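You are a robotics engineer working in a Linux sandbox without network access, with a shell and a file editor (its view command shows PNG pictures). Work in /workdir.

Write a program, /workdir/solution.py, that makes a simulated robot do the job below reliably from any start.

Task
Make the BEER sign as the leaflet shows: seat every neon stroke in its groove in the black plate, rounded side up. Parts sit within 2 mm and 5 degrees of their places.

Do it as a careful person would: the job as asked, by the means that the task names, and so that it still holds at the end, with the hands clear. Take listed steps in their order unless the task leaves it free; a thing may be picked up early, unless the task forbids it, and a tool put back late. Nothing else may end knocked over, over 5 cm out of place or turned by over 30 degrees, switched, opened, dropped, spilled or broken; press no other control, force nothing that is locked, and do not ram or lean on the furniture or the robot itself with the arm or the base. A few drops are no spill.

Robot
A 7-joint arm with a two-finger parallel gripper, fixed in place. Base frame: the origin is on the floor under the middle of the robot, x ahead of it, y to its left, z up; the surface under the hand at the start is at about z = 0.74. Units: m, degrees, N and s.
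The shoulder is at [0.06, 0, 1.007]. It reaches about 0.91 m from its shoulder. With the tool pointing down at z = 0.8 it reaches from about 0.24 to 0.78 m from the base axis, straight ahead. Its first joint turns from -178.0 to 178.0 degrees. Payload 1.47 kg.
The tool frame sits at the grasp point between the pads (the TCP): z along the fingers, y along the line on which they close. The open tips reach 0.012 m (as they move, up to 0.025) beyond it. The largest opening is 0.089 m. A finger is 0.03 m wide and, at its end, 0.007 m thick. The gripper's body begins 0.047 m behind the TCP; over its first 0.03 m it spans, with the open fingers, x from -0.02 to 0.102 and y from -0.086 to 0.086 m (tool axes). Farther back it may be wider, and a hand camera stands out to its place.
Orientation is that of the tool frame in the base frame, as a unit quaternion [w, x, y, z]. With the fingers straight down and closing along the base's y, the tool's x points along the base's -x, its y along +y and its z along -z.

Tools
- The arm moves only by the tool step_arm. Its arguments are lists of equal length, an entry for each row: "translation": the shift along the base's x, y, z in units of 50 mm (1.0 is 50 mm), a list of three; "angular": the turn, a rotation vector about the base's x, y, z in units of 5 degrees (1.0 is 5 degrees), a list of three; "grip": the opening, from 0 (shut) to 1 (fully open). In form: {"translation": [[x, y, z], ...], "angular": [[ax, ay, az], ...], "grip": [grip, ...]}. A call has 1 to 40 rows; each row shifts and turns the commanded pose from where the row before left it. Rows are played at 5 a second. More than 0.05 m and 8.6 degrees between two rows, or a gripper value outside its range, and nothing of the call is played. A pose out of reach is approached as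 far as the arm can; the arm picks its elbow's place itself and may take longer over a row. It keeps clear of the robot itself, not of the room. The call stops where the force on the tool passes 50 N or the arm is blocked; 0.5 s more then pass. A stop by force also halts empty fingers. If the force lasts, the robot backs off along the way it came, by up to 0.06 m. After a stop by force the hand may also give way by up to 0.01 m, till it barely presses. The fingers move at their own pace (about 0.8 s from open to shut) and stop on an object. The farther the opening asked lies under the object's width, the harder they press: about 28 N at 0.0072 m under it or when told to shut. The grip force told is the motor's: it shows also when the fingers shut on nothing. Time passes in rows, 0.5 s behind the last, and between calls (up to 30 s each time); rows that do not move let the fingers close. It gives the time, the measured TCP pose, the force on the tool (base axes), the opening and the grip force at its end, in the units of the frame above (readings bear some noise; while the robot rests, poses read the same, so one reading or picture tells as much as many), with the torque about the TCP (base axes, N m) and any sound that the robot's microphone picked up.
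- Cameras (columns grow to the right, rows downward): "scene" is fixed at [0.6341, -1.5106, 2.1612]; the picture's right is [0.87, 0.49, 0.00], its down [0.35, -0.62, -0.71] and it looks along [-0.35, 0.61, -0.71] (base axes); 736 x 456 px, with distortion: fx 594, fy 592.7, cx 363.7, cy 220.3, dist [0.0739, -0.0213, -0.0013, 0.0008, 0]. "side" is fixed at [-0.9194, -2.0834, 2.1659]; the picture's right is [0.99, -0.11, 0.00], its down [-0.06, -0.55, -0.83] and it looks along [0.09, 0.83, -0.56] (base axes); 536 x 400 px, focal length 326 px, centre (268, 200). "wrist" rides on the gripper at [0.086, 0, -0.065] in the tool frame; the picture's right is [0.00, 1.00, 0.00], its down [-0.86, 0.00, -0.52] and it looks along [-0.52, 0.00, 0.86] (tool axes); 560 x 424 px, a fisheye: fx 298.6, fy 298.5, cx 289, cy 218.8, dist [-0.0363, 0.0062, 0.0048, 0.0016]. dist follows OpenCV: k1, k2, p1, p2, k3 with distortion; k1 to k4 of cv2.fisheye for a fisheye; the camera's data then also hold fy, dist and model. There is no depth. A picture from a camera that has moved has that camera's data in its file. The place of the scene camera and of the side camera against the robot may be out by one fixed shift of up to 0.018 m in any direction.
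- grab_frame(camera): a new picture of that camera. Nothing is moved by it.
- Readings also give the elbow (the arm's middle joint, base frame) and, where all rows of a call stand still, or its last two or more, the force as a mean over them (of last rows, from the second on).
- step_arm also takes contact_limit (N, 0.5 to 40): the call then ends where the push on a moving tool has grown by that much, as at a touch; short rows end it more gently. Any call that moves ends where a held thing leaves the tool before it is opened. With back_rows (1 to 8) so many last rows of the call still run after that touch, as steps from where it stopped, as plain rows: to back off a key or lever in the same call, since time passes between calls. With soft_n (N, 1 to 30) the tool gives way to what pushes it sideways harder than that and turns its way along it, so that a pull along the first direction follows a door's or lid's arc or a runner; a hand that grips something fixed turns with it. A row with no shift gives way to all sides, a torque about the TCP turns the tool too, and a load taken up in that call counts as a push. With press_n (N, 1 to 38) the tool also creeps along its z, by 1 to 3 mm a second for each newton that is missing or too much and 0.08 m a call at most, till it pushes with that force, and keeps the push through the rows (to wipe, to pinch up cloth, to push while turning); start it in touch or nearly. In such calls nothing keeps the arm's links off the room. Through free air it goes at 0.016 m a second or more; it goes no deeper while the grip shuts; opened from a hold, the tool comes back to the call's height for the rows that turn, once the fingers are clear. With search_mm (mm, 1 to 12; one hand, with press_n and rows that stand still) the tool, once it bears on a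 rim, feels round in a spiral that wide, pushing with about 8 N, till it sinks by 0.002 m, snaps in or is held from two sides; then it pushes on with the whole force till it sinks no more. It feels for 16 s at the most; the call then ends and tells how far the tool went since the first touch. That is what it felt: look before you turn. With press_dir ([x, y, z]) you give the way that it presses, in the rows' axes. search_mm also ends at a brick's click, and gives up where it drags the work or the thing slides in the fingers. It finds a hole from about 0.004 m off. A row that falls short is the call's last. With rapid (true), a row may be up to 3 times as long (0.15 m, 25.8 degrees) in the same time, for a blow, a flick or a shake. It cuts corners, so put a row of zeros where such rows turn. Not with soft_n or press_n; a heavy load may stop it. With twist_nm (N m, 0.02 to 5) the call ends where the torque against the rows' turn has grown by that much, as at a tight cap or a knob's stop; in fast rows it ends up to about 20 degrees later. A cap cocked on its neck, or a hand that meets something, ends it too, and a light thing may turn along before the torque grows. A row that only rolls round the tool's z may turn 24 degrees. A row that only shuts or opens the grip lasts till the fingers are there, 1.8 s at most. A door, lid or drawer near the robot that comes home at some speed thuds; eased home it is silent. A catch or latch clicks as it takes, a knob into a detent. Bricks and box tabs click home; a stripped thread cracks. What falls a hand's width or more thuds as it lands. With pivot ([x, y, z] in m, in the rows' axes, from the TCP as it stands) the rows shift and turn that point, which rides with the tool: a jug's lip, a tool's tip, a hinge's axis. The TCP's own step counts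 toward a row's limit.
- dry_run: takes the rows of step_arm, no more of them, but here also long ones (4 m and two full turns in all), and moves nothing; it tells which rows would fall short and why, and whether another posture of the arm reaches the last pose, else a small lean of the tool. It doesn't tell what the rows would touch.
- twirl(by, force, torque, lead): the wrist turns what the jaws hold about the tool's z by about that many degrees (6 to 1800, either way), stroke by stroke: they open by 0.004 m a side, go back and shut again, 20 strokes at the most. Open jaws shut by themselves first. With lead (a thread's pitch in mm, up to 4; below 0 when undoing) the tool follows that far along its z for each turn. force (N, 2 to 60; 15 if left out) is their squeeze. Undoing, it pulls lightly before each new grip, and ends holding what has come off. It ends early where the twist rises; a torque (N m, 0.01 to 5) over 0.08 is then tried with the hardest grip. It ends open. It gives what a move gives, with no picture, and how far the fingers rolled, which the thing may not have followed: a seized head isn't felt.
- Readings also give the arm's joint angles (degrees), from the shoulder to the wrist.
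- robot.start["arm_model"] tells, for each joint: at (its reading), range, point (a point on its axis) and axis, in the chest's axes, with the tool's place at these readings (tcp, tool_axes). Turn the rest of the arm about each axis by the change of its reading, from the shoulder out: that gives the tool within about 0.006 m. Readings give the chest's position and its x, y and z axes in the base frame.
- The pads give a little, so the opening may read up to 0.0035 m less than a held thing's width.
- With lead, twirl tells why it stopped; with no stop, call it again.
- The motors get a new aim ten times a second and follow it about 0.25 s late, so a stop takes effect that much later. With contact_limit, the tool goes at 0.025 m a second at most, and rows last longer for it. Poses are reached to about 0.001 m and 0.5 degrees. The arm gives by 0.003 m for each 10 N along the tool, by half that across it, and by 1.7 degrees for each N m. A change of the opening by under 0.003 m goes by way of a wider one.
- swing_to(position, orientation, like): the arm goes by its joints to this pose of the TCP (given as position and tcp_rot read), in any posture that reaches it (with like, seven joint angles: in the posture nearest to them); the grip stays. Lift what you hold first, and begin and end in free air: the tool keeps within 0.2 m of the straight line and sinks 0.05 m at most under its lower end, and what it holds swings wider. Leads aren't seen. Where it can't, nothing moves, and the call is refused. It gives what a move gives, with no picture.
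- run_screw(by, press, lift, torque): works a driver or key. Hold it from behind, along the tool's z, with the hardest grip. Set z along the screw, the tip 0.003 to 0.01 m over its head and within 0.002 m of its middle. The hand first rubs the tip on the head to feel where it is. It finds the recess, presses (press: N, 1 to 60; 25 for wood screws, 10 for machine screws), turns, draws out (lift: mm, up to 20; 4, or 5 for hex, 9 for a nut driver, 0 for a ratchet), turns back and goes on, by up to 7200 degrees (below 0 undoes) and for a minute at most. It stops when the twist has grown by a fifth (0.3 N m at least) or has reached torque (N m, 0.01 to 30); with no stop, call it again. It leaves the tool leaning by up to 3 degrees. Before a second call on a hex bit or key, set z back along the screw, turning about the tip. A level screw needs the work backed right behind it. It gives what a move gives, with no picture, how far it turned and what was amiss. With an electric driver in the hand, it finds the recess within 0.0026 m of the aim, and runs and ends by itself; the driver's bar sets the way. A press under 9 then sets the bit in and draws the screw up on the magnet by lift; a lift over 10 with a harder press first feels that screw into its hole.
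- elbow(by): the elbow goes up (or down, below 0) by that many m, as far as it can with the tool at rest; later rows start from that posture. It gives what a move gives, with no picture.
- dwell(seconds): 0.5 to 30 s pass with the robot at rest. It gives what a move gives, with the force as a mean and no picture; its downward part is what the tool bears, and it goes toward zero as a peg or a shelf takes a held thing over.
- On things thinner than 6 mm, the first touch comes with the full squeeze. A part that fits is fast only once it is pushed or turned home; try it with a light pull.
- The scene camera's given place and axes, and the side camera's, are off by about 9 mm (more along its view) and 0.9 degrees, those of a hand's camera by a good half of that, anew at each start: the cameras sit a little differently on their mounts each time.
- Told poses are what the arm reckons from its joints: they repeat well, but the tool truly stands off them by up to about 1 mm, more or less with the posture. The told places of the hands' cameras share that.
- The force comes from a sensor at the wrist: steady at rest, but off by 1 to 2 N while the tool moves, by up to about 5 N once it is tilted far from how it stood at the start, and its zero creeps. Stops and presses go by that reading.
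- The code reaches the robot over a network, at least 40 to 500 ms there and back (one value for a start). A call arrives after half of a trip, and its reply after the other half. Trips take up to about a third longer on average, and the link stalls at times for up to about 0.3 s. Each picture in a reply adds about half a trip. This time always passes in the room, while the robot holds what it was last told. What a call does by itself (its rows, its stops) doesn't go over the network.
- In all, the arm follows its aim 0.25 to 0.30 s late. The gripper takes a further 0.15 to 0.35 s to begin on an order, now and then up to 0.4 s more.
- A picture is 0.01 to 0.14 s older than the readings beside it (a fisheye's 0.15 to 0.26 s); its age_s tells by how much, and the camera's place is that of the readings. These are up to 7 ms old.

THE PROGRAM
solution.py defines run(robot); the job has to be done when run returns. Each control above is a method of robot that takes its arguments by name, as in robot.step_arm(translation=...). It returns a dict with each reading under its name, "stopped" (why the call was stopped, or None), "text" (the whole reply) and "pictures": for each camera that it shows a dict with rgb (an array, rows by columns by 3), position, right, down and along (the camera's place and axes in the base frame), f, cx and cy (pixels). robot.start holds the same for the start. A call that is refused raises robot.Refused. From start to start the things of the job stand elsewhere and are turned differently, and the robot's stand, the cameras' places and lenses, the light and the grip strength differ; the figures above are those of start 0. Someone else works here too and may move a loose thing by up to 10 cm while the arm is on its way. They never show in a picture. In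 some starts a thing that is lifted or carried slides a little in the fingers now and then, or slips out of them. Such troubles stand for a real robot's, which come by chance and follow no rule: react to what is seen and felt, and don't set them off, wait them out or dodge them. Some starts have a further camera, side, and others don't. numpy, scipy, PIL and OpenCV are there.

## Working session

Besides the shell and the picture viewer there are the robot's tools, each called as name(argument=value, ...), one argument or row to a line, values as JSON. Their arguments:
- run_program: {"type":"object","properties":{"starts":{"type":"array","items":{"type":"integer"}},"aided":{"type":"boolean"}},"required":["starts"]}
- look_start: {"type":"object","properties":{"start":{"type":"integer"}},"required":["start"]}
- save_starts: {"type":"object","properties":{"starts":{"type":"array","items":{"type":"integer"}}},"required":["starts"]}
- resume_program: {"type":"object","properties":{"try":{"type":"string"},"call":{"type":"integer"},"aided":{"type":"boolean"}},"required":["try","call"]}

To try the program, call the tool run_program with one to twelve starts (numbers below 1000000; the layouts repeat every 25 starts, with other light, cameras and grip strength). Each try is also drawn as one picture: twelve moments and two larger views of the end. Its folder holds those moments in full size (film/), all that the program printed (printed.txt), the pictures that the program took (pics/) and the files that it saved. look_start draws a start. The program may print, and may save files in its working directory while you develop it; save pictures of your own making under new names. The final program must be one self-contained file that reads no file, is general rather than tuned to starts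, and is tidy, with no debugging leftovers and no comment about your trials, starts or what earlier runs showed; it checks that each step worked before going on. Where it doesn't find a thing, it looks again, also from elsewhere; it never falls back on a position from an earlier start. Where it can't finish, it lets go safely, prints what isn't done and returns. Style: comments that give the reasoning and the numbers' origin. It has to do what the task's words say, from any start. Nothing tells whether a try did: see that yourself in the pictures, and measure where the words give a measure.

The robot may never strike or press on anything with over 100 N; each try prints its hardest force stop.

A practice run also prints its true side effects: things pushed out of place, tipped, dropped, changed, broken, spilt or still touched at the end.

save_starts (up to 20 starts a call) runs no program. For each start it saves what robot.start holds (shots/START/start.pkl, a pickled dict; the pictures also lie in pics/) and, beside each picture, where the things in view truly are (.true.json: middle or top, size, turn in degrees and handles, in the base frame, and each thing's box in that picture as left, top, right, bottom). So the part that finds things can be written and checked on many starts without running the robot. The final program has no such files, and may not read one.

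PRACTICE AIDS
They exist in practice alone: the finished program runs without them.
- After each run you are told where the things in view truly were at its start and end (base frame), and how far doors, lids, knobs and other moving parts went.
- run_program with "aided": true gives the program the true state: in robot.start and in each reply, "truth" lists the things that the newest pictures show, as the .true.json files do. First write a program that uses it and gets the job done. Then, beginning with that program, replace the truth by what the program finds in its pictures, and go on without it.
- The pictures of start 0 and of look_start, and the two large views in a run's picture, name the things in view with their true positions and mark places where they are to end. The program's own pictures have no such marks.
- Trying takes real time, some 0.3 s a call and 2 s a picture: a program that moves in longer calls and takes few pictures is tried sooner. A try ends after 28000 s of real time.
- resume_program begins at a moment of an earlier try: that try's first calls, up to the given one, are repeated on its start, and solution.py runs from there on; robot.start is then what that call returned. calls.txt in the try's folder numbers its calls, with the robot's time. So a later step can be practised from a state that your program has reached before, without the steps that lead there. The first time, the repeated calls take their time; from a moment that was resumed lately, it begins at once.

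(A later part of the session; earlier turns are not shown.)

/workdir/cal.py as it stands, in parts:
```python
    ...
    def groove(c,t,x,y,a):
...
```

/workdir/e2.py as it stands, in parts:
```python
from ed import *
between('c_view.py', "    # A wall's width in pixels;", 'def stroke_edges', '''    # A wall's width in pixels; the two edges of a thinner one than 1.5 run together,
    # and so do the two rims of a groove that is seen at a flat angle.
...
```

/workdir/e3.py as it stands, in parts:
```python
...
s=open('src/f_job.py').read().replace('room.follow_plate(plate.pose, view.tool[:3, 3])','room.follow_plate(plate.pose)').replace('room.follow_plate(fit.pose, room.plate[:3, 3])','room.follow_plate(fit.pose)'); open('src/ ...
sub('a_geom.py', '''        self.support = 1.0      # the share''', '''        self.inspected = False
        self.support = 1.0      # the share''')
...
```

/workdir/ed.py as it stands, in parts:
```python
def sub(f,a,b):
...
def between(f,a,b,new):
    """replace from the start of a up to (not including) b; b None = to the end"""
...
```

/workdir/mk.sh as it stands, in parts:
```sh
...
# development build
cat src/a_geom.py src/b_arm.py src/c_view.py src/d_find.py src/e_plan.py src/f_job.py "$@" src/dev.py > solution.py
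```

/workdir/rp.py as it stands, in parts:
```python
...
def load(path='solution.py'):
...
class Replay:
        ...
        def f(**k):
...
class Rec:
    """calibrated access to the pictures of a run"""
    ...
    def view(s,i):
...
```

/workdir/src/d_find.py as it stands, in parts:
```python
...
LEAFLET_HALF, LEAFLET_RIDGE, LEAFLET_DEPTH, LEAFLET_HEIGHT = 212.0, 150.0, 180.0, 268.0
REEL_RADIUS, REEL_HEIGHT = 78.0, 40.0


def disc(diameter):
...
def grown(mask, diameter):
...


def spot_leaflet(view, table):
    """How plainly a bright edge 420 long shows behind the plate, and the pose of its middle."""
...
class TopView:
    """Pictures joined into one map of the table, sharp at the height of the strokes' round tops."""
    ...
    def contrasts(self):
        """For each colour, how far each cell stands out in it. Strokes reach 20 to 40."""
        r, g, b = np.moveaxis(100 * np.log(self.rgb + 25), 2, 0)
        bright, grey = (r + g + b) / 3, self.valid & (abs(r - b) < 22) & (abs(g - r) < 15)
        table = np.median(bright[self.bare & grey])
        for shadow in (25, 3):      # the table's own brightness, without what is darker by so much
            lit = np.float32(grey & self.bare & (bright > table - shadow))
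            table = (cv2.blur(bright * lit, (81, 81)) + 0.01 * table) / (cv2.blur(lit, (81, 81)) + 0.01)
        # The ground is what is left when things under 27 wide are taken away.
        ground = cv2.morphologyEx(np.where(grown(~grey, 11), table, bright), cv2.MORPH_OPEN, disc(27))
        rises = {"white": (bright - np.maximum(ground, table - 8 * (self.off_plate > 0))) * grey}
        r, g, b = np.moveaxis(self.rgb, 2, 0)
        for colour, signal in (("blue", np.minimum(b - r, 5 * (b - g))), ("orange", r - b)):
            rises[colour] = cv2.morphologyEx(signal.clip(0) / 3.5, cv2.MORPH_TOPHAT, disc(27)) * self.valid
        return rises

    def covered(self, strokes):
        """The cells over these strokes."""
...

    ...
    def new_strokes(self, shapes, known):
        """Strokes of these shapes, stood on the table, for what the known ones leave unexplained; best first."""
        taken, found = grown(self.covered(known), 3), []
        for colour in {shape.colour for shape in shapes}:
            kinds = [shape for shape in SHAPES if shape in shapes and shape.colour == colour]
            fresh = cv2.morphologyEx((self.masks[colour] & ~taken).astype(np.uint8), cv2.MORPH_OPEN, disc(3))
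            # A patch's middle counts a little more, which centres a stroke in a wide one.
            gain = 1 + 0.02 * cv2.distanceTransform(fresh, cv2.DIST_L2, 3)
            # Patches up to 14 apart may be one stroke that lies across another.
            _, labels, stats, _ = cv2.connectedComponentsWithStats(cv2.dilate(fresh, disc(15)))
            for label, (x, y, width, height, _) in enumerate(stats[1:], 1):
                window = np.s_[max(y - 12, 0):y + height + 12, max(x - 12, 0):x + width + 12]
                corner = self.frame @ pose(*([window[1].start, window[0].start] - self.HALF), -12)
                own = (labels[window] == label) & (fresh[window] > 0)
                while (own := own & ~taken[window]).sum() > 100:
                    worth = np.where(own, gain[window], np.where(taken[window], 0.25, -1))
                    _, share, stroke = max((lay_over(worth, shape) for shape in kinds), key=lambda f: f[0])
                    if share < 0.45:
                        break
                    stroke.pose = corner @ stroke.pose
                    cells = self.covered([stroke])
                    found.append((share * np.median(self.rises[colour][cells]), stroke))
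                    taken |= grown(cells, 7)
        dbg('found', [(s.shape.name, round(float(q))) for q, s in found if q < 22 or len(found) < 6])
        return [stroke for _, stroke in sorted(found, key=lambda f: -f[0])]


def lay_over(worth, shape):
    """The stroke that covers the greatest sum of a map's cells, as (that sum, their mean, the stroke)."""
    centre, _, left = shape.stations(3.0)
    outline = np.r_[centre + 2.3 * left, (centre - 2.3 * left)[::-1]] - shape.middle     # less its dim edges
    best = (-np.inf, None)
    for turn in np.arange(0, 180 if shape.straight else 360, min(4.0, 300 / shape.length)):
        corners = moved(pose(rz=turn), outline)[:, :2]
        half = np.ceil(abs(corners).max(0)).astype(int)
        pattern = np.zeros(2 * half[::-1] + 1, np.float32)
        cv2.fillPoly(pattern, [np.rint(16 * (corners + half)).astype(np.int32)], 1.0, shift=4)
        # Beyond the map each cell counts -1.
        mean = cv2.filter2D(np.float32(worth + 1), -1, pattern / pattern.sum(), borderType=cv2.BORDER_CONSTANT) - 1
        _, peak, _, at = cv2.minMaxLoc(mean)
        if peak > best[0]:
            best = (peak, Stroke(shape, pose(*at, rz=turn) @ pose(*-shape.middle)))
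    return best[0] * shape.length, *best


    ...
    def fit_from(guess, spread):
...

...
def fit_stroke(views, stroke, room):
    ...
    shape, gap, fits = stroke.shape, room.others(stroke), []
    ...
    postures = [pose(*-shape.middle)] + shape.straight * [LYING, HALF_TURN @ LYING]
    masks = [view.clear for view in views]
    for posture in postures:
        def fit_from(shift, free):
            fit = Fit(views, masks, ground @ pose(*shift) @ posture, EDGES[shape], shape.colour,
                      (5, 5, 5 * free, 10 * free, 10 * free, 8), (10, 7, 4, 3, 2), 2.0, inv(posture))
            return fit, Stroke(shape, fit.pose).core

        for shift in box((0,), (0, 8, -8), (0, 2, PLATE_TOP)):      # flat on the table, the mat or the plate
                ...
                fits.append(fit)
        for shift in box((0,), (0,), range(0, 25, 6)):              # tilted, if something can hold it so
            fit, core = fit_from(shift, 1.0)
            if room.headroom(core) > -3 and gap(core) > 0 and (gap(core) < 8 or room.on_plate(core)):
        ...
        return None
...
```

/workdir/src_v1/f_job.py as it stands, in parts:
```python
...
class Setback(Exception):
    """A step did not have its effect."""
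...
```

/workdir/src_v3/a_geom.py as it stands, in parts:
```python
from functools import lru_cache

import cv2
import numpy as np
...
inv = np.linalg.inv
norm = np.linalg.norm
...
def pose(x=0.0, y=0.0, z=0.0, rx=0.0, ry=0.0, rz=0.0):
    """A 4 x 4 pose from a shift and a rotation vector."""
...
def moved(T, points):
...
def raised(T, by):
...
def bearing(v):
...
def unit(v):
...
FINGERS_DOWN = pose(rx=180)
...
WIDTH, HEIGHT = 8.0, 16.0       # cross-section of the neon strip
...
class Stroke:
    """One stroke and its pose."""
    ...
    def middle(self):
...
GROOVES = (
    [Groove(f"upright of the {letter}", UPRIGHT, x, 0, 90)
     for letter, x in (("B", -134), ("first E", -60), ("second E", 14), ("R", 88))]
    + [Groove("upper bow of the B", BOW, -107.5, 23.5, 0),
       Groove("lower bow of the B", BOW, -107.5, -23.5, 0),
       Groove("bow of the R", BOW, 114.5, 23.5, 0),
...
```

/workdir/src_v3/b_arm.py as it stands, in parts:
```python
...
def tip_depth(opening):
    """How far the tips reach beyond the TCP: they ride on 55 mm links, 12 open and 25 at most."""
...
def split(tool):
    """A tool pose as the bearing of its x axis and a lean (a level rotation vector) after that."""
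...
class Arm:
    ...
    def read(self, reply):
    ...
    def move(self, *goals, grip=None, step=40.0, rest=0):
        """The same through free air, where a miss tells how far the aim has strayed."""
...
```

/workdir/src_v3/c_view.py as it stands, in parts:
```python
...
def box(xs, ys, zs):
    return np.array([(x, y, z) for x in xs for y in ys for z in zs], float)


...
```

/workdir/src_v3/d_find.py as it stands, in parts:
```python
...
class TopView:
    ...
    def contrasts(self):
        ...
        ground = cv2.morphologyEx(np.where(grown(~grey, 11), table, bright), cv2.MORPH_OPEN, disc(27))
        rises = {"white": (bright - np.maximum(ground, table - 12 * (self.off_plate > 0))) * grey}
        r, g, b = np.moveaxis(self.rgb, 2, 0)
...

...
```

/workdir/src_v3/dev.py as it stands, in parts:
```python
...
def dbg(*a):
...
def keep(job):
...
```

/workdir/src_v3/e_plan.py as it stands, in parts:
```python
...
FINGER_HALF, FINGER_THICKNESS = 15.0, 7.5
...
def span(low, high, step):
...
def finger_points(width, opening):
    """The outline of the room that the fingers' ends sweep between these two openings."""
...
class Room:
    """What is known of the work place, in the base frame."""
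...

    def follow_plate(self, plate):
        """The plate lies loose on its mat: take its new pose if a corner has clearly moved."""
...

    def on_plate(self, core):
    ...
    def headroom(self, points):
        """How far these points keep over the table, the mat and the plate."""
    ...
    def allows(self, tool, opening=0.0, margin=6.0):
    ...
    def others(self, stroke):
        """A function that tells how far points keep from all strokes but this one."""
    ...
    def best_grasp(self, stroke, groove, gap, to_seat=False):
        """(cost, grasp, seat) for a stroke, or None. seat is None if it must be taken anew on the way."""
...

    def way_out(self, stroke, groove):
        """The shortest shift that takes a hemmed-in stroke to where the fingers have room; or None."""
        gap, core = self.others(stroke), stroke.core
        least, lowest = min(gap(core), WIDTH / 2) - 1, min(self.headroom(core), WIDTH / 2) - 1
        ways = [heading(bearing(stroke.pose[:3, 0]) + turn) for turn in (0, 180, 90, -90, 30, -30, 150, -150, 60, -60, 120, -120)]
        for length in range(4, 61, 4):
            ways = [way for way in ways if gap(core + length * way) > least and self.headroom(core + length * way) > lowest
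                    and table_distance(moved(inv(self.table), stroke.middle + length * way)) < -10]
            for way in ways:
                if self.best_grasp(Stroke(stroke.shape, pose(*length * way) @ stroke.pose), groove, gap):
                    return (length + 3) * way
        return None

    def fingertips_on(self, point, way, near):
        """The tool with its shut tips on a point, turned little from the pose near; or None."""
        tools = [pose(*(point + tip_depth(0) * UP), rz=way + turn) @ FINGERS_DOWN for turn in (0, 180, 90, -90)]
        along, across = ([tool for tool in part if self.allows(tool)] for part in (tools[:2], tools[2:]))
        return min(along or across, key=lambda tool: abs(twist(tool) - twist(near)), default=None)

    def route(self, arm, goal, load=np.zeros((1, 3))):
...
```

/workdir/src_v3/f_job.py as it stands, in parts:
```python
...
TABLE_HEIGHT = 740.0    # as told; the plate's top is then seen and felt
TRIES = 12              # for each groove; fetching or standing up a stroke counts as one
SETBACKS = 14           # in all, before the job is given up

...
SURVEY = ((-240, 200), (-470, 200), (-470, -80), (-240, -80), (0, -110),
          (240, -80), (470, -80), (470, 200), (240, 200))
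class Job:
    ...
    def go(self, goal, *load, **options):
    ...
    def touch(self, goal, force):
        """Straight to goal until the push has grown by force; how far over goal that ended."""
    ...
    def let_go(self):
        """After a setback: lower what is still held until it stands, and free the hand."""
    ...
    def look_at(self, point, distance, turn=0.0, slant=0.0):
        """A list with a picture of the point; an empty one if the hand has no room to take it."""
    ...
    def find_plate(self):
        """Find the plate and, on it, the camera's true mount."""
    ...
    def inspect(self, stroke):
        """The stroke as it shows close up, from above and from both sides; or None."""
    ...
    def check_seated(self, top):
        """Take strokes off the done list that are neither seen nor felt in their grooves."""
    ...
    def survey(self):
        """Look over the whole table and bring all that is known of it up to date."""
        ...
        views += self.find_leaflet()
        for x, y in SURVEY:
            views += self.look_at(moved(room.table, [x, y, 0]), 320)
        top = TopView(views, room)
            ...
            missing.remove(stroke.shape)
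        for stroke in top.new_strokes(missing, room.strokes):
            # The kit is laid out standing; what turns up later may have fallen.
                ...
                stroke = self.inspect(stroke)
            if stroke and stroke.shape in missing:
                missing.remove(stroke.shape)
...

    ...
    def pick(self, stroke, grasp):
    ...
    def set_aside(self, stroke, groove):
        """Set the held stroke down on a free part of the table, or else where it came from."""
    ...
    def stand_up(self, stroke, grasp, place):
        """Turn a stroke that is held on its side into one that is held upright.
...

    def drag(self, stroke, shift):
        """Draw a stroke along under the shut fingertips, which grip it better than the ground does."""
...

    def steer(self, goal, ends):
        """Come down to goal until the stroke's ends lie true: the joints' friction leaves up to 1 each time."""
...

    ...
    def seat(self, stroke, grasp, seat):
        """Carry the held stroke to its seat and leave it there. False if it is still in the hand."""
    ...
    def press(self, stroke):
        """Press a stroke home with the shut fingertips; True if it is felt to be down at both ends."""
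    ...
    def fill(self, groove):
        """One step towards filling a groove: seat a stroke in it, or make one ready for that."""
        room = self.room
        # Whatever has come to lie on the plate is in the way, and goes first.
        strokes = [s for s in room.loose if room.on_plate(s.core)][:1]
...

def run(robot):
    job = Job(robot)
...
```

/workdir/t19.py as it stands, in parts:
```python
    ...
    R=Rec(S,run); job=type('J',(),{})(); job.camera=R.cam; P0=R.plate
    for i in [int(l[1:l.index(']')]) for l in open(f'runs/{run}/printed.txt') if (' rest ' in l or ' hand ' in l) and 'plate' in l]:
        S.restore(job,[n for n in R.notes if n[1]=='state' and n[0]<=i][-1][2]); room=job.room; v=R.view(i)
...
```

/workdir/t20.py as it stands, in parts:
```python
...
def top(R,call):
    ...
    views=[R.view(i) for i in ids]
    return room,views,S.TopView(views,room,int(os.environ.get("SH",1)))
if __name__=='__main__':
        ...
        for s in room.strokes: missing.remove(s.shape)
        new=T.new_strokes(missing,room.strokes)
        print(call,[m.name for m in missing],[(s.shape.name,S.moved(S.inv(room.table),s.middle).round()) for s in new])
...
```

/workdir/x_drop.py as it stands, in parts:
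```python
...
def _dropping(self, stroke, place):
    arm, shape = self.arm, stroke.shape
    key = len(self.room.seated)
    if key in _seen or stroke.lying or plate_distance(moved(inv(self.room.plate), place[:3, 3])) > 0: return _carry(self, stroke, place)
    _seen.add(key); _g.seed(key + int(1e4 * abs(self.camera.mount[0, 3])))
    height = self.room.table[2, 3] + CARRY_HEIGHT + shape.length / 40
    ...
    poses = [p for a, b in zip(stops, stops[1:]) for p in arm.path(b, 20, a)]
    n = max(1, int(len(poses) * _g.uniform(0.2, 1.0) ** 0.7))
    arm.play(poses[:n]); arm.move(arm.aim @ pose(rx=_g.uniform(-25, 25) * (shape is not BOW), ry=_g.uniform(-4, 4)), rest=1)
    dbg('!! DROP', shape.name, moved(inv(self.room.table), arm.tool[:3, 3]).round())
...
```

View /workdir/v/a.png

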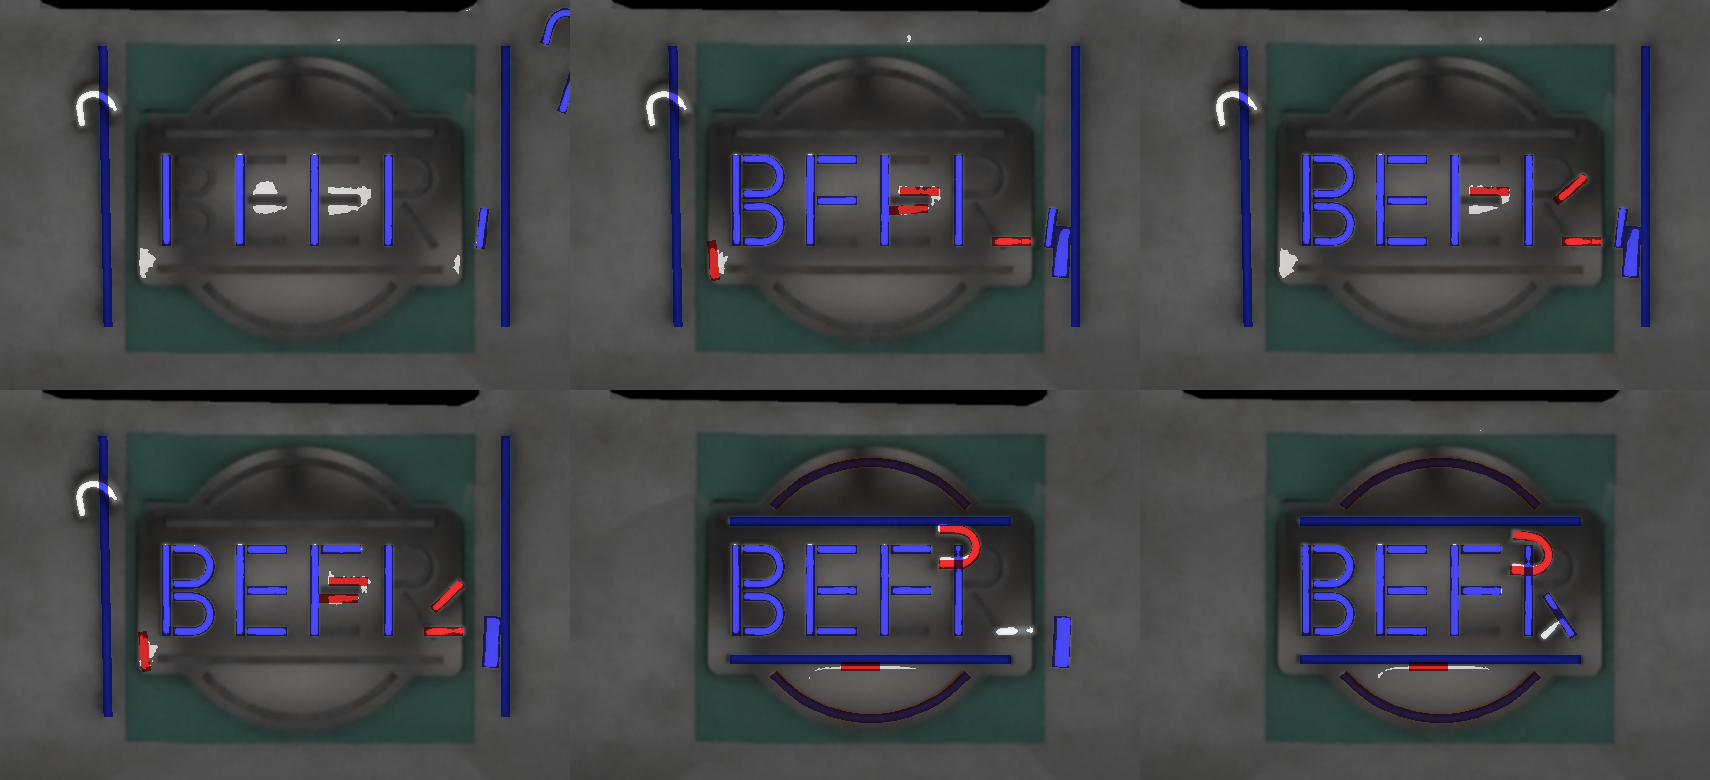

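```bash
cd /workdir; cp src_v3/d_find.py src/; python3 - <<'E'
from ed import *
sub('d_find.py','table - 12 * (self.off_plate > 0)','table - 8 * (self.off_plate > 0)')
sub('d_find.py','''"""Strokes of these shapes, stood on the table, for what the known ones leave unexplained; best first."""''',
'''"""Strokes of these shapes, stood on the table, for what the known ones leave unexplained.

        The likeliest come first, each with how well it matches its patch, from -1 to 1.
        """''')
between('d_find.py','                own = (labels[window] == label)','def lay_over','''                own = (labels[window] == label) & (fresh[window] > 0)
                first = True
                while (own := own & ~taken[window]).sum() > (50 if first else 100):
                    worth = np.where(own, gain[window], np.where(taken[window], 0.25, -1))
                    _, match, stroke = max((lay_over(worth, shape) for shape in kinds), key=lambda f: f[0])
                    # A stroke that rests on another shows smeared, so each patch gets at least one guess.
                    if match < GOOD_MATCH and not first:
                        break
                    stroke.pose, first = corner @ stroke.pose, False
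                    cells = self.covered([stroke])
                    found.append(((1 + match) * np.percentile(self.rises[colour][cells], 75), match, stroke))
                    taken |= grown(cells, 7)
        dbg('found', [(s.shape.name, round(float(q)), round(float(m), 2)) for q, m, s in found if q < 50 or len(found) < 6])
        return [f[1:] for f in sorted(found, key=lambda f: -f[0])]


''')
sub('d_find.py','REEL_RADIUS, REEL_HEIGHT = 78.0, 40.0\n','REEL_RADIUS, REEL_HEIGHT = 78.0, 40.0\nGOOD_MATCH = 0.45       # a stroke that stands free matches its patch in the map by 0.8 or more\n')
between('d_find.py','        for shift in box((0,), (0,), range(0, 25, 6)):','            fit, core = fit_from(shift, 1.0)','''        for shift in tumbles:                                       # tilted, if something can hold it so
''')
sub('d_find.py','    masks = [view.clear for view in views]\n','''    masks = [view.clear for view in views]
    # Guesses ever farther from the map's, at any height and tilt that a stroke underneath can give.
    tilt = np.degrees(np.arctan(HEIGHT / norm(np.ptp(shape.line, axis=0))))
    tumbles = np.random.default_rng(0).uniform(-1, 1, (80 if shape.straight else 240, 6))
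    tumbles[:, [0, 1, 3, 4, 5]] *= np.linspace(0, 1, len(tumbles))[:, None] ** 0.5 * [14, 14, 25, 1.5 * tilt, 1.5 * tilt]
    tumbles[:, 2] = 12 + 14 * tumbles[:, 2]
''')
between('e_plan.py','    def way_out','    def fingertips_on','''    def groove_for(self, stroke, groove):
        """The groove that a stroke is to end in: this one, if it fits there."""
        return next(g for g in [groove, *GROOVES] if g.shape is stroke.shape and self.seated.get(g, stroke) is stroke)

    def next_move(self, groove):
        """(stroke, grasp, seat) for the next step towards filling a groove."""
        def plan(stroke):
            return self.best_grasp(stroke, self.groove_for(stroke, groove), self.others(stroke))

        # Whatever has come to lie on the plate is in the way, and goes first.
        strokes = [s for s in self.loose if self.on_plate(s.core)] or [s for s in self.loose if s.shape is groove.shape]
        if not strokes:
            raise Setback("no stroke for it is in sight")
        plans = {stroke: found for stroke in strokes if (found := plan(stroke))}
        if plans:
            stroke = min(plans, key=lambda s: plans[s][0])
            return stroke, *plans[stroke][1:]
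        # It is hemmed in, so its nearest neighbour has to make room, even a seated one.
        gaps = {other: cKDTree(other.core).query(strokes[0].core)[0].min() for other in self.strokes}
        for other in sorted(gaps, key=gaps.get):
            if gaps[other] < 2 * FINGER_HALF and (found := plan(other)):
                return other, found[1], None
        raise Setback("the fingers have no room at the stroke")

''')
between('f_job.py','    def drag','    def steer','')
between('f_job.py','        # Whatever has come to lie on the plate','def run(robot)','''        stroke, grasp, seat = room.next_move(groove)
        own, fallen = room.groove_for(stroke, groove), stroke.lying
        dbg(groove.name, 'takes', stroke.shape.name, 'cost', grasp.cost, 'at', moved(inv(room.table), stroke.middle).round(), 'lean', split(stroke.pose @ grasp.tool)[1][:2].round(), 'w', grasp.width)
        room.forget(stroke)     # after a setback it has to be found anew
        room.tried.append(grasp)
        self.pick(stroke, grasp)
        if seat is not None and fallen:
            stroke = self.stand_up(stroke, grasp, seat)
        elif seat is not None and own is groove:
            if not self.seat(stroke, grasp, seat):
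                self.set_aside(stroke, own)
                raise Setback("the stroke did not go in")
            if not self.press(stroke):
                raise Setback("the stroke is not down in its groove")
            room.seated[groove], room.tried = stroke, []
            return
        stroke = self.set_aside(stroke, own)
        if fallen:
            stroke = self.inspect(stroke)
        if stroke is None:
            raise Setback("the stroke is not where it was put")
        room.loose.append(stroke)

    def work(self):
        self.find_plate()
        room, known, setbacks = self.room, False, 0
        for _ in range(2):      # a second round for what the last look finds amiss
            tries = dict.fromkeys(GROOVES, 0)
            while groove := next((g for g in GROOVES if g not in room.seated and tries[g] < TRIES), None):
                try:
                    if not known:
                        self.survey()
                    known = True
                    keep(self)  # dbg
                    self.fill(groove)
                    tries[groove] += 1
                except Setback as setback:
                    dbg('SETBACK', setback)
                    print(f"{groove.name}: {setback}; looking again")
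                    self.let_go()
                    keep(self)  # dbg
                    tries[groove] += 2
                    known, setbacks = False, setbacks + 1
                    if setbacks == SETBACKS:
                        raise
            views = [view for x in (-80, 80) for view in self.look_at(moved(room.plate, [x, 0, 0]), 320)]
            self.check_seated(TopView(views, room))
            if len(room.seated) == len(GROOVES):
                return
            known = False


''')
sub('e_plan.py','    def follow_plate','''    def forget(self, stroke):
        self.loose = [s for s in self.loose if s is not stroke]
        self.seated = {groove: s for groove, s in self.seated.items() if s is not stroke}

    def follow_plate''')
sub('f_job.py','TRIES = 12              # for each groove; fetching or standing up a stroke counts as one\nSETBACKS = 14 ','TRIES = 14              # for each groove; moving a stroke counts as one, a setback as two\nSETBACKS = 20 ')
sub('f_job.py','''        for x, y in SURVEY:
            views += self.look_at(moved(room.table, [x, y, 0]), 320)''','''        aside = (0, 45, -45)[self.surveys % 3]      # glare or a neighbour may hide a stroke from one place
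        for x, y in SURVEY:
            views += self.look_at(moved(room.table, [x + aside, y, 0]), 320)''')
between('f_job.py','        for stroke in top.new_strokes(missing','            if stroke and stroke.shape in missing','''        for match, stroke in top.new_strokes(missing, room.strokes)[:len(missing) + 3]:
            # The kit is laid out standing; what turns up later may have fallen.
            if stroke.shape in missing and (self.surveys or match < GOOD_MATCH or room.headroom(stroke.core) < 3):
                stroke = self.inspect(stroke)
''')
E
./mk.sh; sed -i 's/S.TopView(views,room,int(os.environ.get("SH",1)))/S.TopView(views,room)/; s/new=T.new_strokes(missing,room.strokes)/new=[s for _,s in T.new_strokes(missing,room.strokes)]/' t20.py; python3 t20.py 019_start11 429 1149 1215 1334 2162 2595
cat > t21.py <<'E'
"""first survey of recorded runs, with the present code"""
from rp import *
import collections
S=load()
for run in sys.argv[1:]:
    R=Rec(S,run); call=[int(l[1:l.index(']')]) for l in open(f'runs/{run}/printed.txt') if '] survey' in l][0]
    room=S.Room(R.plate); views=[R.view(i) for i in R.ids[7:] if i<=call][:11]
    room.leaflet=S.spot_leaflet(views[1],room.table)[1]
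    S.dbg=lambda *a: print('  ',*a)
    T=S.TopView(views,room); missing=[g.shape for g in S.GROOVES]; new=T.new_strokes(missing,[]); ms=[]
    for m,s in new[:21]:
        if s.shape in missing: missing.remove(s.shape); ms.append(m)
    print(run,len(new),'missing',[m.name for m in missing],'worst match',round(min(ms),2), 'first18',sorted(collections.Counter(s.shape.name for _,s in new[:18]).values()))
E
python3 t21.py 009_start0 009_start4 009_start6 010_start1 010_start2 010_start3 018_start{5,31,7,8,9,10} 019_start11 2>&1 | cut -c1-200
```

```text
[429] found [('bow', 7, -0.3), ('bow', 35, 0.31)]
429 ['bow'] [('bow', array([-206.,   93.,    8.])), ('bow', array([194.,  41.,   8.]))]
[1149] found [('bar', 23, 0.06), ('bar', 14, 0.31), ('bow', 34, 0.29)]
1149 ['bow', 'bar'] [('bow', array([-206.,   93.,    8.])), ('bar', array([140., -41.,   8.])), ('bar', array([181.,  53.,   8.]))]
[1215] found [('bar', 20, -0.04), ('bar', 49, 0.78), ('bar', 10, 0.0), ('bow', 34, 0.3)]
1215 ['bow', 'bar', 'bar'] [('bar', array([133.,  13.,   8.])), ('bow', array([-206.,   93.,    8.])), ('bar', array([140., -41.,   8.])), ('bar', array([181.,  37.,   8.]))]
[1334] found [('bar', 26, 0.14), ('bar', 51, 0.83), ('bar', 14, 0.28), ('bow', 35, 0.3)]
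1334 ['bow', 'bar', 'bar'] [('bar', array([149.,  -6.,   8.])), ('bow', array([-206.,   93.,    8.])), ('bar', array([144., -41.,   8.])), ('bar', array([181.,  51.,   8.]))]
[2162] found [('bar', 18, -0.12), ('bow', 27, 0.38)]
2162 ['bow', 'bar'] [('bow', array([89., 42.,  8.])), ('bar', array([144., -41.,   8.]))]
[2595] found [('bar', 29, 0.21), ('bow', 24, 0.25)]
2595 ['bow', 'bar'] [('bar', array([121., -31.,   8.])), ('bow', array([91., 34.,  8.]))]
   found []
009_start0 18 missing [] worst match 0.92 first18 [1, 2, 2, 3, 4, 6]
   found []
009_start4 18 missing [] worst match 0.85 first18 [1, 2, 2, 3, 4, 6]
   found [('line', 50, 1.06)]
009_start6 18 missing [] worst match 0.94 first18 [1, 2, 2, 3, 4, 6]
   found []
010_start1 18 missing [] worst match 0.76 first18 [1, 2, 2, 3, 4, 6]
   found [('bar', 46, 0.94), ('bar', 10, -0.02), ('bar', 49, 0.97), ('bar', 22, 0.19), ('arc', 7, -0.32), ('arc', 10, -0.28), ('arc', 47, 1.08)]
010_start2 22 missing [] worst match 0.87 first18 [1, 2, 2, 3, 4, 6]
   found [('bar', 18, 0.62), ('bar', 7, -0.47)]
010_start3 20 missing [] worst match 0.9 first18 [1, 2, 2, 3, 4, 6]
   found []
018_start5 18 missing [] worst match 0.83 first18 [1, 2, 2, 3, 4, 6]
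   found [('bar', 7, -0.48)]
018_start31 19 missing [] worst match 0.92 first18 [1, 2, 2, 3, 4, 6]
   found [('upright', 21, 0.86), ('upright', 16, 0.45), ('bar', 7, -0.5), ('arc', 0, -0.8)]
018_start7 22 missing [] worst match 0.9 first18 [1, 2, 2, 3, 4, 6]
   found [('bar', 5, -0.47), ('upright', 13, 0.25), ('bar', 22, 0.18)]
018_start8 21 missing [] worst match 0.95 first18 [1, 2, 2, 3, 4, 6]
   found [('bar', 16, 0.48), ('bar', 10, 0.02), ('bar', 15, 0.12), ('arc', 7, -0.31)]
018_start9 22 missing [] worst match 0.9 first18 [1, 2, 2, 3, 4, 6]
   found [('bar', 10, -0.05)]
018_start10 19 missing [] worst match 0.9 first18 [1, 2, 2, 3, 4, 6]
   found [('bar', 13, 0.17)]
019_start11 19 missing [] worst match 0.89 first18 [1, 2, 2, 3, 4, 6]
```

View /workdir/v/a.png

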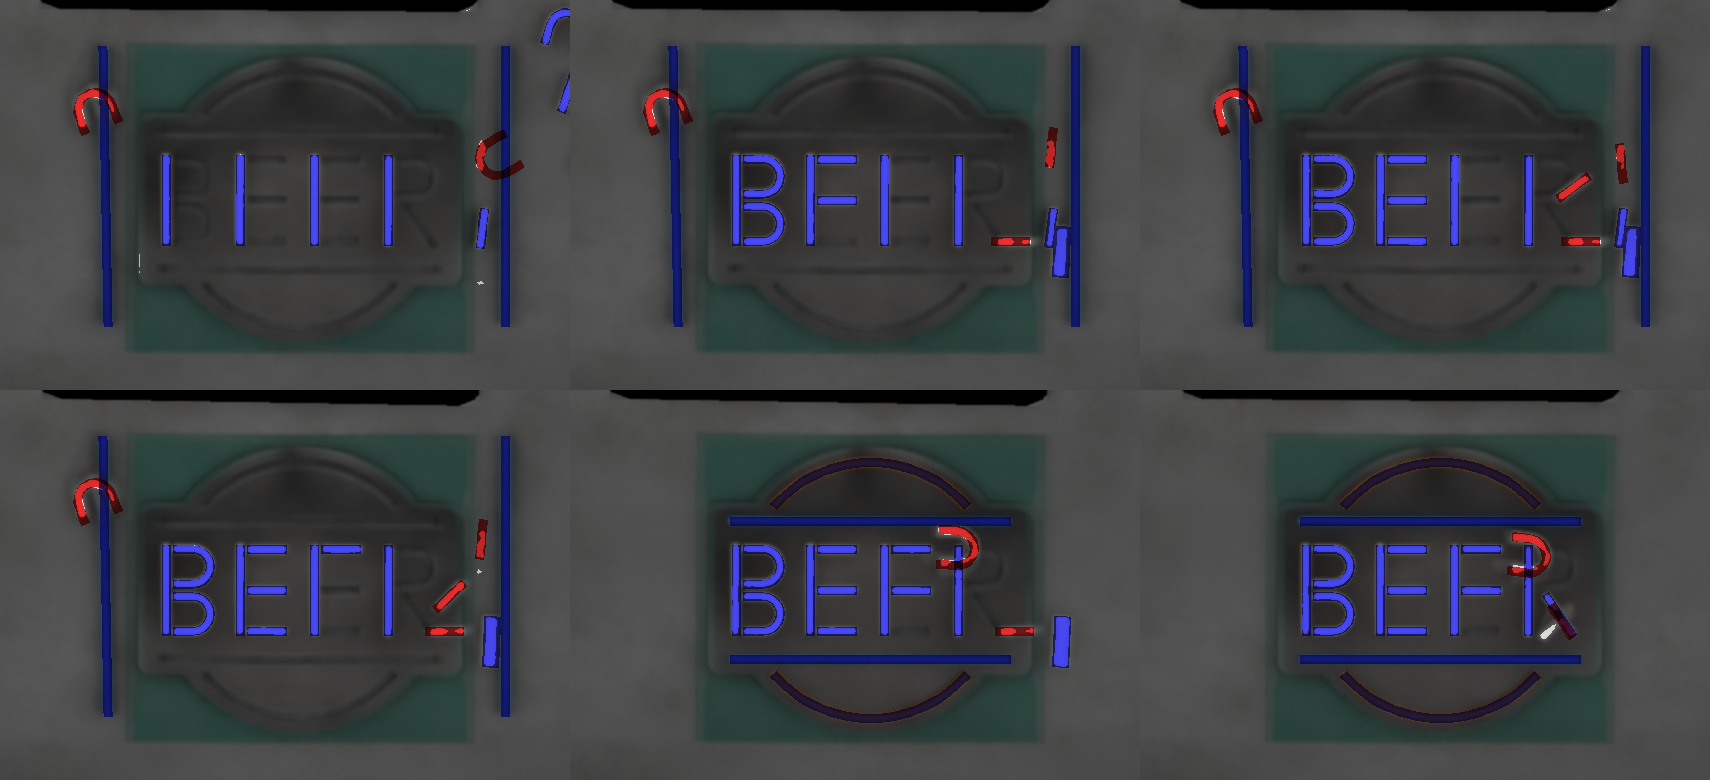

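```bash
cd /workdir; python3 - <<'E'
from ed import *
sub('d_find.py','np.where(taken[window], 0.25, -1)','np.where(taken[window], 0, -1)')
s=open('x_drop.py').read()
s=s.replace('_g.uniform(0.2, 1.0) ** 0.7','_g.uniform(0.4, 0.97)').replace('uniform(-25, 25)','uniform(-20, 20)')
s+='''
_survey = Job.survey; _count = {}
def _capped(self):
    k = len(self.room.seated); _count[k] = _count.get(k, 0) + 1
    if _count[k] > 4 or len(_R.log) > 2000: raise RuntimeError('cap')
    _survey(self)
Job.survey = _capped
'''
open('x_drop.py','w').write(s)
E
./mk.sh; python3 t20.py 019_start11 429 2162 2595; ./mk.sh x_drop.py; cat odd2
```

```text
[429] found [('bow', 6, -0.33), ('bow', 34, 0.27)]
429 ['bow'] [('bow', array([-206.,   93.,    8.])), ('bow', array([194.,  41.,   8.]))]
[2162] found [('bar', 18, -0.12), ('bow', 27, 0.35)]
2162 ['bow', 'bar'] [('bow', array([89., 42.,  8.])), ('bar', array([144., -41.,   8.]))]
[2595] found [('bar', 19, 0.08), ('bar', 41, 0.58)]
2595 ['bow', 'bar'] [('bar', array([90., 50.,  8.])), ('bar', array([111., -39.,   8.]))]
#!/bin/bash
./lg $1 $2 $3 | grep -E 'DROP|SETBACK|stood|drag|nudge|CRASH|!! [^w]|missing \[.|^All|^Not|REFUSED' | grep -v -E 'SETBACK dropped|missing \[\]' | sed 's/SETBACK the //; s/!! //; s/survey 11 //' | cut -c1-110 | awk '/DROP/{printf "\n"} {printf "%s; ", $0}'; echo
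```

run_program(
  starts=[12],
  aided=true,
)

```text
start 12: the program ran to its end; ended at 551 s after 289 calls; force stops 0; side effects: none; picture: runs/020_start12/film.png
truly, at the start (base frame, m): white neon upright middle [0.024, 0.426, 0.748], turned -55.0 degrees; white neon upright middle [0.098, 0.491, 0.748], turned 34.0 degrees; white neon upright middle [0.316, 0.688, 0.748], turned -28.0 degrees; white neon upright middle [0.077, 0.536, 0.748], turned -149.0 degrees; white neon bow middle [0.162, 0.648, 0.748], turned -13.0 degrees; white neon bow middle [0.103, 0.807, 0.748], turned 150.0 degrees; white neon bow middle [0.625, 0.262, 0.748], turned 68.0 degrees; short white neon bar middle [0.225, 0.259, 0.748], turned -23.0 degrees; short white neon bar middle [0.394, 0.118, 0.748], turned 48.0 degrees; short white neon bar middle [0.598, 0.162, 0.748], turned 66.0 degrees; short white neon bar middle [0.527, 0.172, 0.748], turned -48.0 degrees; short white neon bar middle [0.742, 0.006, 0.748], turned 152.0 degrees; white neon leg middle [0.699, 0.325, 0.748], turned -99.0 degrees; long blue neon line middle [0.203, 0.527, 0.748], turned 46.0 degrees; long blue neon line middle [0.518, 0.25, 0.748], turned -139.0 degrees; orange neon arc middle [-0.011, 0.698, 0.748], turned -164.0 degrees
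truly, at the end (base frame, m): white neon upright middle [0.245, 0.477, 0.755], turned -135.0 degrees; white neon upright middle [0.297, 0.425, 0.755], turned 45.0 degrees; white neon upright middle [0.316, 0.688, 0.748], turned -28.0 degrees; white neon upright middle [0.305, 0.406, 0.756], turned -137.0 degrees; white neon bow middle [0.162, 0.648, 0.748], turned -13.0 degrees; white neon bow middle [0.103, 0.807, 0.748], turned 150.0 degrees; white neon bow middle [0.625, 0.262, 0.748], turned 68.0 degrees; short white neon bar middle [0.225, 0.259, 0.748], turned -23.0 degrees; short white neon bar middle [0.394, 0.118, 0.748], turned 48.0 degrees; short white neon bar middle [0.654, 0.19, 0.748], turned -73.0 degrees; short white neon bar middle [0.598, 0.162, 0.748], turned 66.0 degrees; short white neon bar middle [0.527, 0.172, 0.748], turned -48.0 degrees; short white neon bar middle [0.742, 0.006, 0.748], turned 152.0 degrees; white neon leg middle [0.699, 0.325, 0.748], turned -99.0 degrees; long blue neon line middle [0.203, 0.527, 0.748], turned 46.0 degrees; long blue neon line middle [0.518, 0.25, 0.748], turned -139.0 degrees
```

```bash
cd /workdir; ./odd2 020_start12 | cut -c1-400; ./lg 020_start12 185 300 | grep -v "leaflet\|plate 0" | cut -c1-220 | head -30; ls runs/020_start12; python3 - <<'E'
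import pickle
L=pickle.load(open('runs/020_start12/rec.pkl','rb'))
ids=[i for i,l in enumerate(L) if l[0]=='grab_frame' and i>185]
print(ids)
for i in ids[:3]: print(i,[ (t['name'],t['centre'],t['yaw'],t['tilt']) for t in L[i][2].get('truth',[]) if t.get('tilt',0)>1])
E
```

```text
[51] DROP upright [-161 -44 62]; 
[117] DROP upright [-145 -42 63]; 
[183] DROP upright [-24 -10 62]; [215] fingers have no room at the stroke; [239] fingers have no room at the stroke; [263] fingers have no room at the stroke; [287] fingers have no room at the stroke; [9999] CRASH Traceback (most recent call last):; [9999] File "solution.py", line 1726, in run; [9999] try: _run(r); [9999] ~~~~^^^; [9999] File "solution.py", line 1670, in run; [9999] job.work(); [9
[185] SETBACK dropped
[209] found [('upright', 10, -0.07), ('upright', 98, 1.09), ('upright', 0, -0.62)]
[215] inspect upright [(0.7, 90), (0.69, 90), (0.64, 90), (0.61, 90), (0.6, 90), (0.58, -70)]
[215] at [304.66 406.45 756.08] lying axis [-0.73 -0.68 0] 0.79 0.8 ('true', [0.305, 0.406, 0.756], -137.0, 90)
[215] survey 11 missing []
[215] SETBACK the fingers have no room at the stroke
[239] found []
[239] survey 11 missing []
[239] SETBACK the fingers have no room at the stroke
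[263] found []
[263] survey 11 missing []
[263] SETBACK the fingers have no room at the stroke
[287] found []
[287] survey 11 missing []
[287] SETBACK the fingers have no room at the stroke
calls.txt
film
film.png
notes.pkl
pics
printed.txt
rec.pkl
solution.py
top144.png
top210.png
top240.png
top264.png
top288.png
top44.png
top78.png
[189, 191, 193, 195, 197, 199, 201, 203, 205, 207, 209, 211, 213, 215, 219, 221, 223, 225, 227, 229, 231, 233, 235, 237, 239, 243, 245, 247, 249, 251, 253, 255, 257, 259, 261, 263, 267, 269, 271, 273, 275, 277, 279, 281, 283, 285, 287]
189 [('white neon upright', [0.305, 0.406, 0.756], -137.0, 90)]
191 [('white neon upright', [0.305, 0.406, 0.756], -137.0, 90)]
193 [('white neon upright', [0.305, 0.406, 0.756], -137.0, 90)]
```

```bash
cd /workdir; python3 - <<'E'
from ed import *
sub('e_plan.py','    def groove_for','''    def way_out(self, stroke, groove):
        """Two tool poses between which the shut fingers push a stroke lengthways into the open; or None."""
        gap = self.others(stroke)
        ground = pose(*stroke.middle[:2], stroke.bottom, rz=bearing(stroke.pose[:3, 0]))
        behind = np.ptp(stroke.shape.line[:, 0]) / 2 + FINGER_HALF + 5
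        for length, turn, side, flip in product(range(10, 100, 10), (0, 180), (0, 5, -5), (0, 180)):
            frame = ground @ pose(rz=turn)
            start = frame @ pose(-behind, side, 3 + tip_depth(0), rz=flip) @ FINGERS_DOWN
            shifts = span(0, length + 5, 5)[:, None, None] * frame[:3, 0]
            fingers, core = (np.vstack(points + shifts) for points in (moved(start, finger_points(0, 0)), stroke.core))
            end = pose(*(length + 10) * frame[:3, 0]) @ start
            # The stroke may graze what is beside it; the fingers may not.
            if (gap(fingers) > 1.5 and self.headroom(fingers) > 0.3 and gap(core) > 0 and self.headroom(core) > -3
                    and self.allows(start) and self.allows(end)
                    and self.best_grasp(Stroke(stroke.shape, pose(*length * frame[:3, 0]) @ stroke.pose), groove, gap)):
                return start, end
        return None

    def groove_for''')
sub('e_plan.py','''"""(stroke, grasp, seat) for the next step towards filling a groove."""''','''"""The next step towards filling a groove: (stroke, grasp, seat), or (stroke, None, way out)."""''')
sub('e_plan.py','''        # It is hemmed in, so its nearest neighbour has to make room, even a seated one.
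''','''        # It is hemmed in. If it can't be pushed clear, a neighbour has to make room, even a seated one.
        if way := self.way_out(strokes[0], self.groove_for(strokes[0], groove)):
            return strokes[0], None, way
''')
sub('a_geom.py','from functools import lru_cache\n','from functools import lru_cache\nfrom itertools import product\n')
sub('c_view.py','np.array([(x, y, z) for x in xs for y in ys for z in zs], float)','np.array(list(product(xs, ys, zs)), float)')
sub('f_job.py','    def steer','''    def nudge(self, stroke, start, end):
        """Push a stroke along with the shut fingers, which come down 5 behind its end."""
        self.go(raised(start, 35), grip=0)
        if self.touch(start, 4) > 2:
            raise Setback("the fingers met something")
        self.touch(end, 5)
        shift = (self.arm.tool - start)[:2, 3] - 5 * unit((end - start)[:2, 3])
        dbg(' nudge', shift, (end - start)[:2, 3])
        self.arm.move(raised(self.arm.aim, 35), step=10)
        return Stroke(stroke.shape, pose(*shift) @ stroke.pose)

    def steer''')
between('f_job.py','        own, fallen = ','    def work','''        own, unsure = room.groove_for(stroke, groove), stroke.lying or grasp is None
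        dbg(groove.name, 'takes', stroke.shape.name, 'at', moved(inv(room.table), stroke.middle).round(), *(('cost', grasp.cost, 'lean', split(stroke.pose @ grasp.tool)[1][:2].round(), 'w', grasp.width) if grasp else ()))
        room.forget(stroke)     # after a setback it has to be found anew
        room.tried.append(grasp)
        if grasp is None:
            stroke = self.nudge(stroke, *seat)
        else:
            self.pick(stroke, grasp)
            if stroke.lying and seat is not None:
                stroke = self.set_aside(self.stand_up(stroke, grasp, seat), own)
            elif seat is None or own is not groove:
                stroke = self.set_aside(stroke, own)
            elif self.seat(stroke, grasp, seat):
                if not self.press(stroke):
                    raise Setback("the stroke is not down in its groove")
                room.seated[groove], room.tried = stroke, []
                return
            else:
                self.set_aside(stroke, own)
                raise Setback("the stroke did not go in")
        if unsure:
            stroke = self.inspect(stroke)
            if stroke is None:
                raise Setback("the stroke is not where it was put")
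        room.loose.append(stroke)

''')
s=open('x_drop.py').read()
s=s.replace("    key = len(self.room.seated)\n","    key = len(self.room.seated)\n    if not _seen and key: _seen.add(key)\n")
open('x_drop.py','w').write(s)
E
python3 mkx.py 020_start12 217 x_drop.py
```

```text
state at call 217
```

resume_program(
  try="020_start12",
  call=217,
  aided=true,
)

```text
start 12: the program ran to its end; ended at 1440 s after 457 calls; force stops 0; side effects: none; picture: runs/021_start12/film.png
truly, at the start (base frame, m): white neon upright middle [0.024, 0.426, 0.748], turned -55.0 degrees; white neon upright middle [0.098, 0.491, 0.748], turned 34.0 degrees; white neon upright middle [0.316, 0.688, 0.748], turned -28.0 degrees; white neon upright middle [0.077, 0.536, 0.748], turned -149.0 degrees; white neon bow middle [0.162, 0.648, 0.748], turned -13.0 degrees; white neon bow middle [0.103, 0.807, 0.748], turned 150.0 degrees; white neon bow middle [0.625, 0.262, 0.748], turned 68.0 degrees; short white neon bar middle [0.225, 0.259, 0.748], turned -23.0 degrees; short white neon bar middle [0.394, 0.118, 0.748], turned 48.0 degrees; short white neon bar middle [0.598, 0.162, 0.748], turned 66.0 degrees; short white neon bar middle [0.527, 0.172, 0.748], turned -48.0 degrees; short white neon bar middle [0.742, 0.006, 0.748], turned 152.0 degrees; white neon leg middle [0.699, 0.325, 0.748], turned -99.0 degrees; long blue neon line middle [0.203, 0.527, 0.748], turned 46.0 degrees; long blue neon line middle [0.518, 0.25, 0.748], turned -139.0 degrees; orange neon arc middle [-0.011, 0.698, 0.748], turned -164.0 degrees
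truly, at the end (base frame, m): white neon upright middle [0.245, 0.477, 0.755], turned -135.0 degrees; white neon upright middle [0.298, 0.425, 0.755], turned 45.0 degrees; white neon upright middle [0.402, 0.32, 0.755], turned -135.0 degrees; white neon upright middle [0.35, 0.372, 0.755], turned -135.0 degrees; white neon bow middle [0.248, 0.441, 0.755], turned -45.0 degrees; short white neon bar middle [0.225, 0.259, 0.748], turned -23.0 degrees; short white neon bar middle [0.394, 0.118, 0.748], turned 48.0 degrees; short white neon bar middle [0.654, 0.19, 0.748], turned -73.0 degrees; short white neon bar middle [0.598, 0.162, 0.748], turned 66.0 degrees; short white neon bar middle [0.527, 0.172, 0.748], turned -48.0 degrees; short white neon bar middle [0.742, 0.006, 0.748], turned 152.0 degrees; white neon leg middle [0.699, 0.325, 0.748], turned -99.0 degrees; long blue neon line middle [0.203, 0.527, 0.748], turned 46.0 degrees; long blue neon line middle [0.518, 0.25, 0.748], turned -139.0 degrees; orange neon arc middle [-0.011, 0.698, 0.748], turned -164.0 degrees; orange neon arc middle [0.65, 0.076, 0.748], turned -132.0 degrees
```

```bash
cd /workdir; sed -i 's/| grep -v -E .SETBACK dropped/| grep -v "^.9999. !!  " &/' odd2; ./odd2 021_start12 | cut -c1-400; ./lg 021_start12 300 460 | grep -v "leaflet\|plate 0" | cut -c1-220 | head -30; python3 - <<'E'
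import pickle
L=pickle.load(open('runs/021_start12/rec.pkl','rb'))
ids=[i for i,l in enumerate(L) if l[0]=='grab_frame' and i>300]
last=None
for i in ids:
    x=[ (t['name'],t['centre'],t['yaw'],t['tilt']) for t in L[i][2].get('truth',[]) if t.get('tilt',0)>1]
    if x and x!=last: print(i,x); last=x
E
```

```text
[25] nudge [-18.6 -18.31] [-21.92 -20.48]; [75] stood 7.2; 
[129] DROP upright [57 24 63]; 
[195] DROP bow [-56 37 61]; 
[264] DROP bow [-193 -12 67]; [329] fingers did not shut on the stroke; [359] missing ['bow']; [359] SETBACK no stroke for it is in sight; [389] missing ['bow']; [389] SETBACK no stroke for it is in sight; [425] missing ['bow']; [425] SETBACK no stroke for it is in sight; [455] missing ['bow']; [455] SETBACK no stroke for it is in sight; [9999] CRASH Traceback (most recent call last):; [9999] File
[301] look [-0.06 0.2 -0.06 0.23] 0.92 1.0
[304] grip 8.0 8.0 [0.34 0.1 0.04 0.02 -0.12 0.01]
[311] rest 0.24 3.5 [-0.09 0.22 -0.01] 0.77 1.0 plate [0.24 0.06 -0.12 -0.01] 0.96
[314] push [-0.1 -0.1 -0.1] 1.7 [0 0 0]
[315] home [-0.1 -0.1 -0.1] -0.0 [-1 -2 7]
[321] press [0.05]
[324] press [-0.07]
[324] bow of the R takes bow at [-470 133 8] cost 15.2 lean [31 9] w 50.2
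[326] look [-1.22 -0.06 1.28 0.1] 0.94 1.0
[329] grip 34.0 50.2 [0.69 0.51 0.3 0.22 0.13 -0.18]
[329] SETBACK the fingers did not shut on the stroke
[353] found [('bow', 3, -0.63), ('bow', 92, 1.01), ('bow', 0, -0.51)]
[359] inspect bow [(0.16, 0), (0.15, 10), (0.14, 10), (0.14, 0), (0.13, 10), (0.13, 0)]
[359] survey 11 missing ['bow']
[359] SETBACK no stroke for it is in sight
[383] found [('bow', 9, -0.16), ('bow', 94, 1.0), ('bow', 0, -0.67)]
[389] inspect bow [(0.17, 0), (0.16, 0), (0.16, -10), (0.15, 10), (0.15, 0), (0.15, -10)]
[389] survey 11 missing ['bow']
[389] SETBACK no stroke for it is in sight
[413] found [('bow', 4, -0.52), ('bow', 7, -0.28), ('bow', 95, 1.02)]
[419] inspect bow [(0.17, 10), (0.17, 0), (0.16, 10), (0.16, 0), (0.15, 10), (0.15, 0)]
[425] inspect bow [(0.17, -10), (0.16, -10), (0.15, -10), (0.14, -10), (0.13, 20), (0.13, 10)]
[425] survey 11 missing ['bow']
[425] SETBACK no stroke for it is in sight
[449] found [('bow', 2, -0.75), ('bow', 92, 1.01), ('bow', 0, -0.5)]
[455] inspect bow [(0.15, 10), (0.13, 0), (0.12, 10), (0.11, 30), (0.11, 10), (0.1, 20)]
[455] survey 11 missing ['bow']
[455] SETBACK no stroke for it is in sight
301 [('white neon bow', [0.209, 0.513, 0.758], -35.0, 28)]
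```

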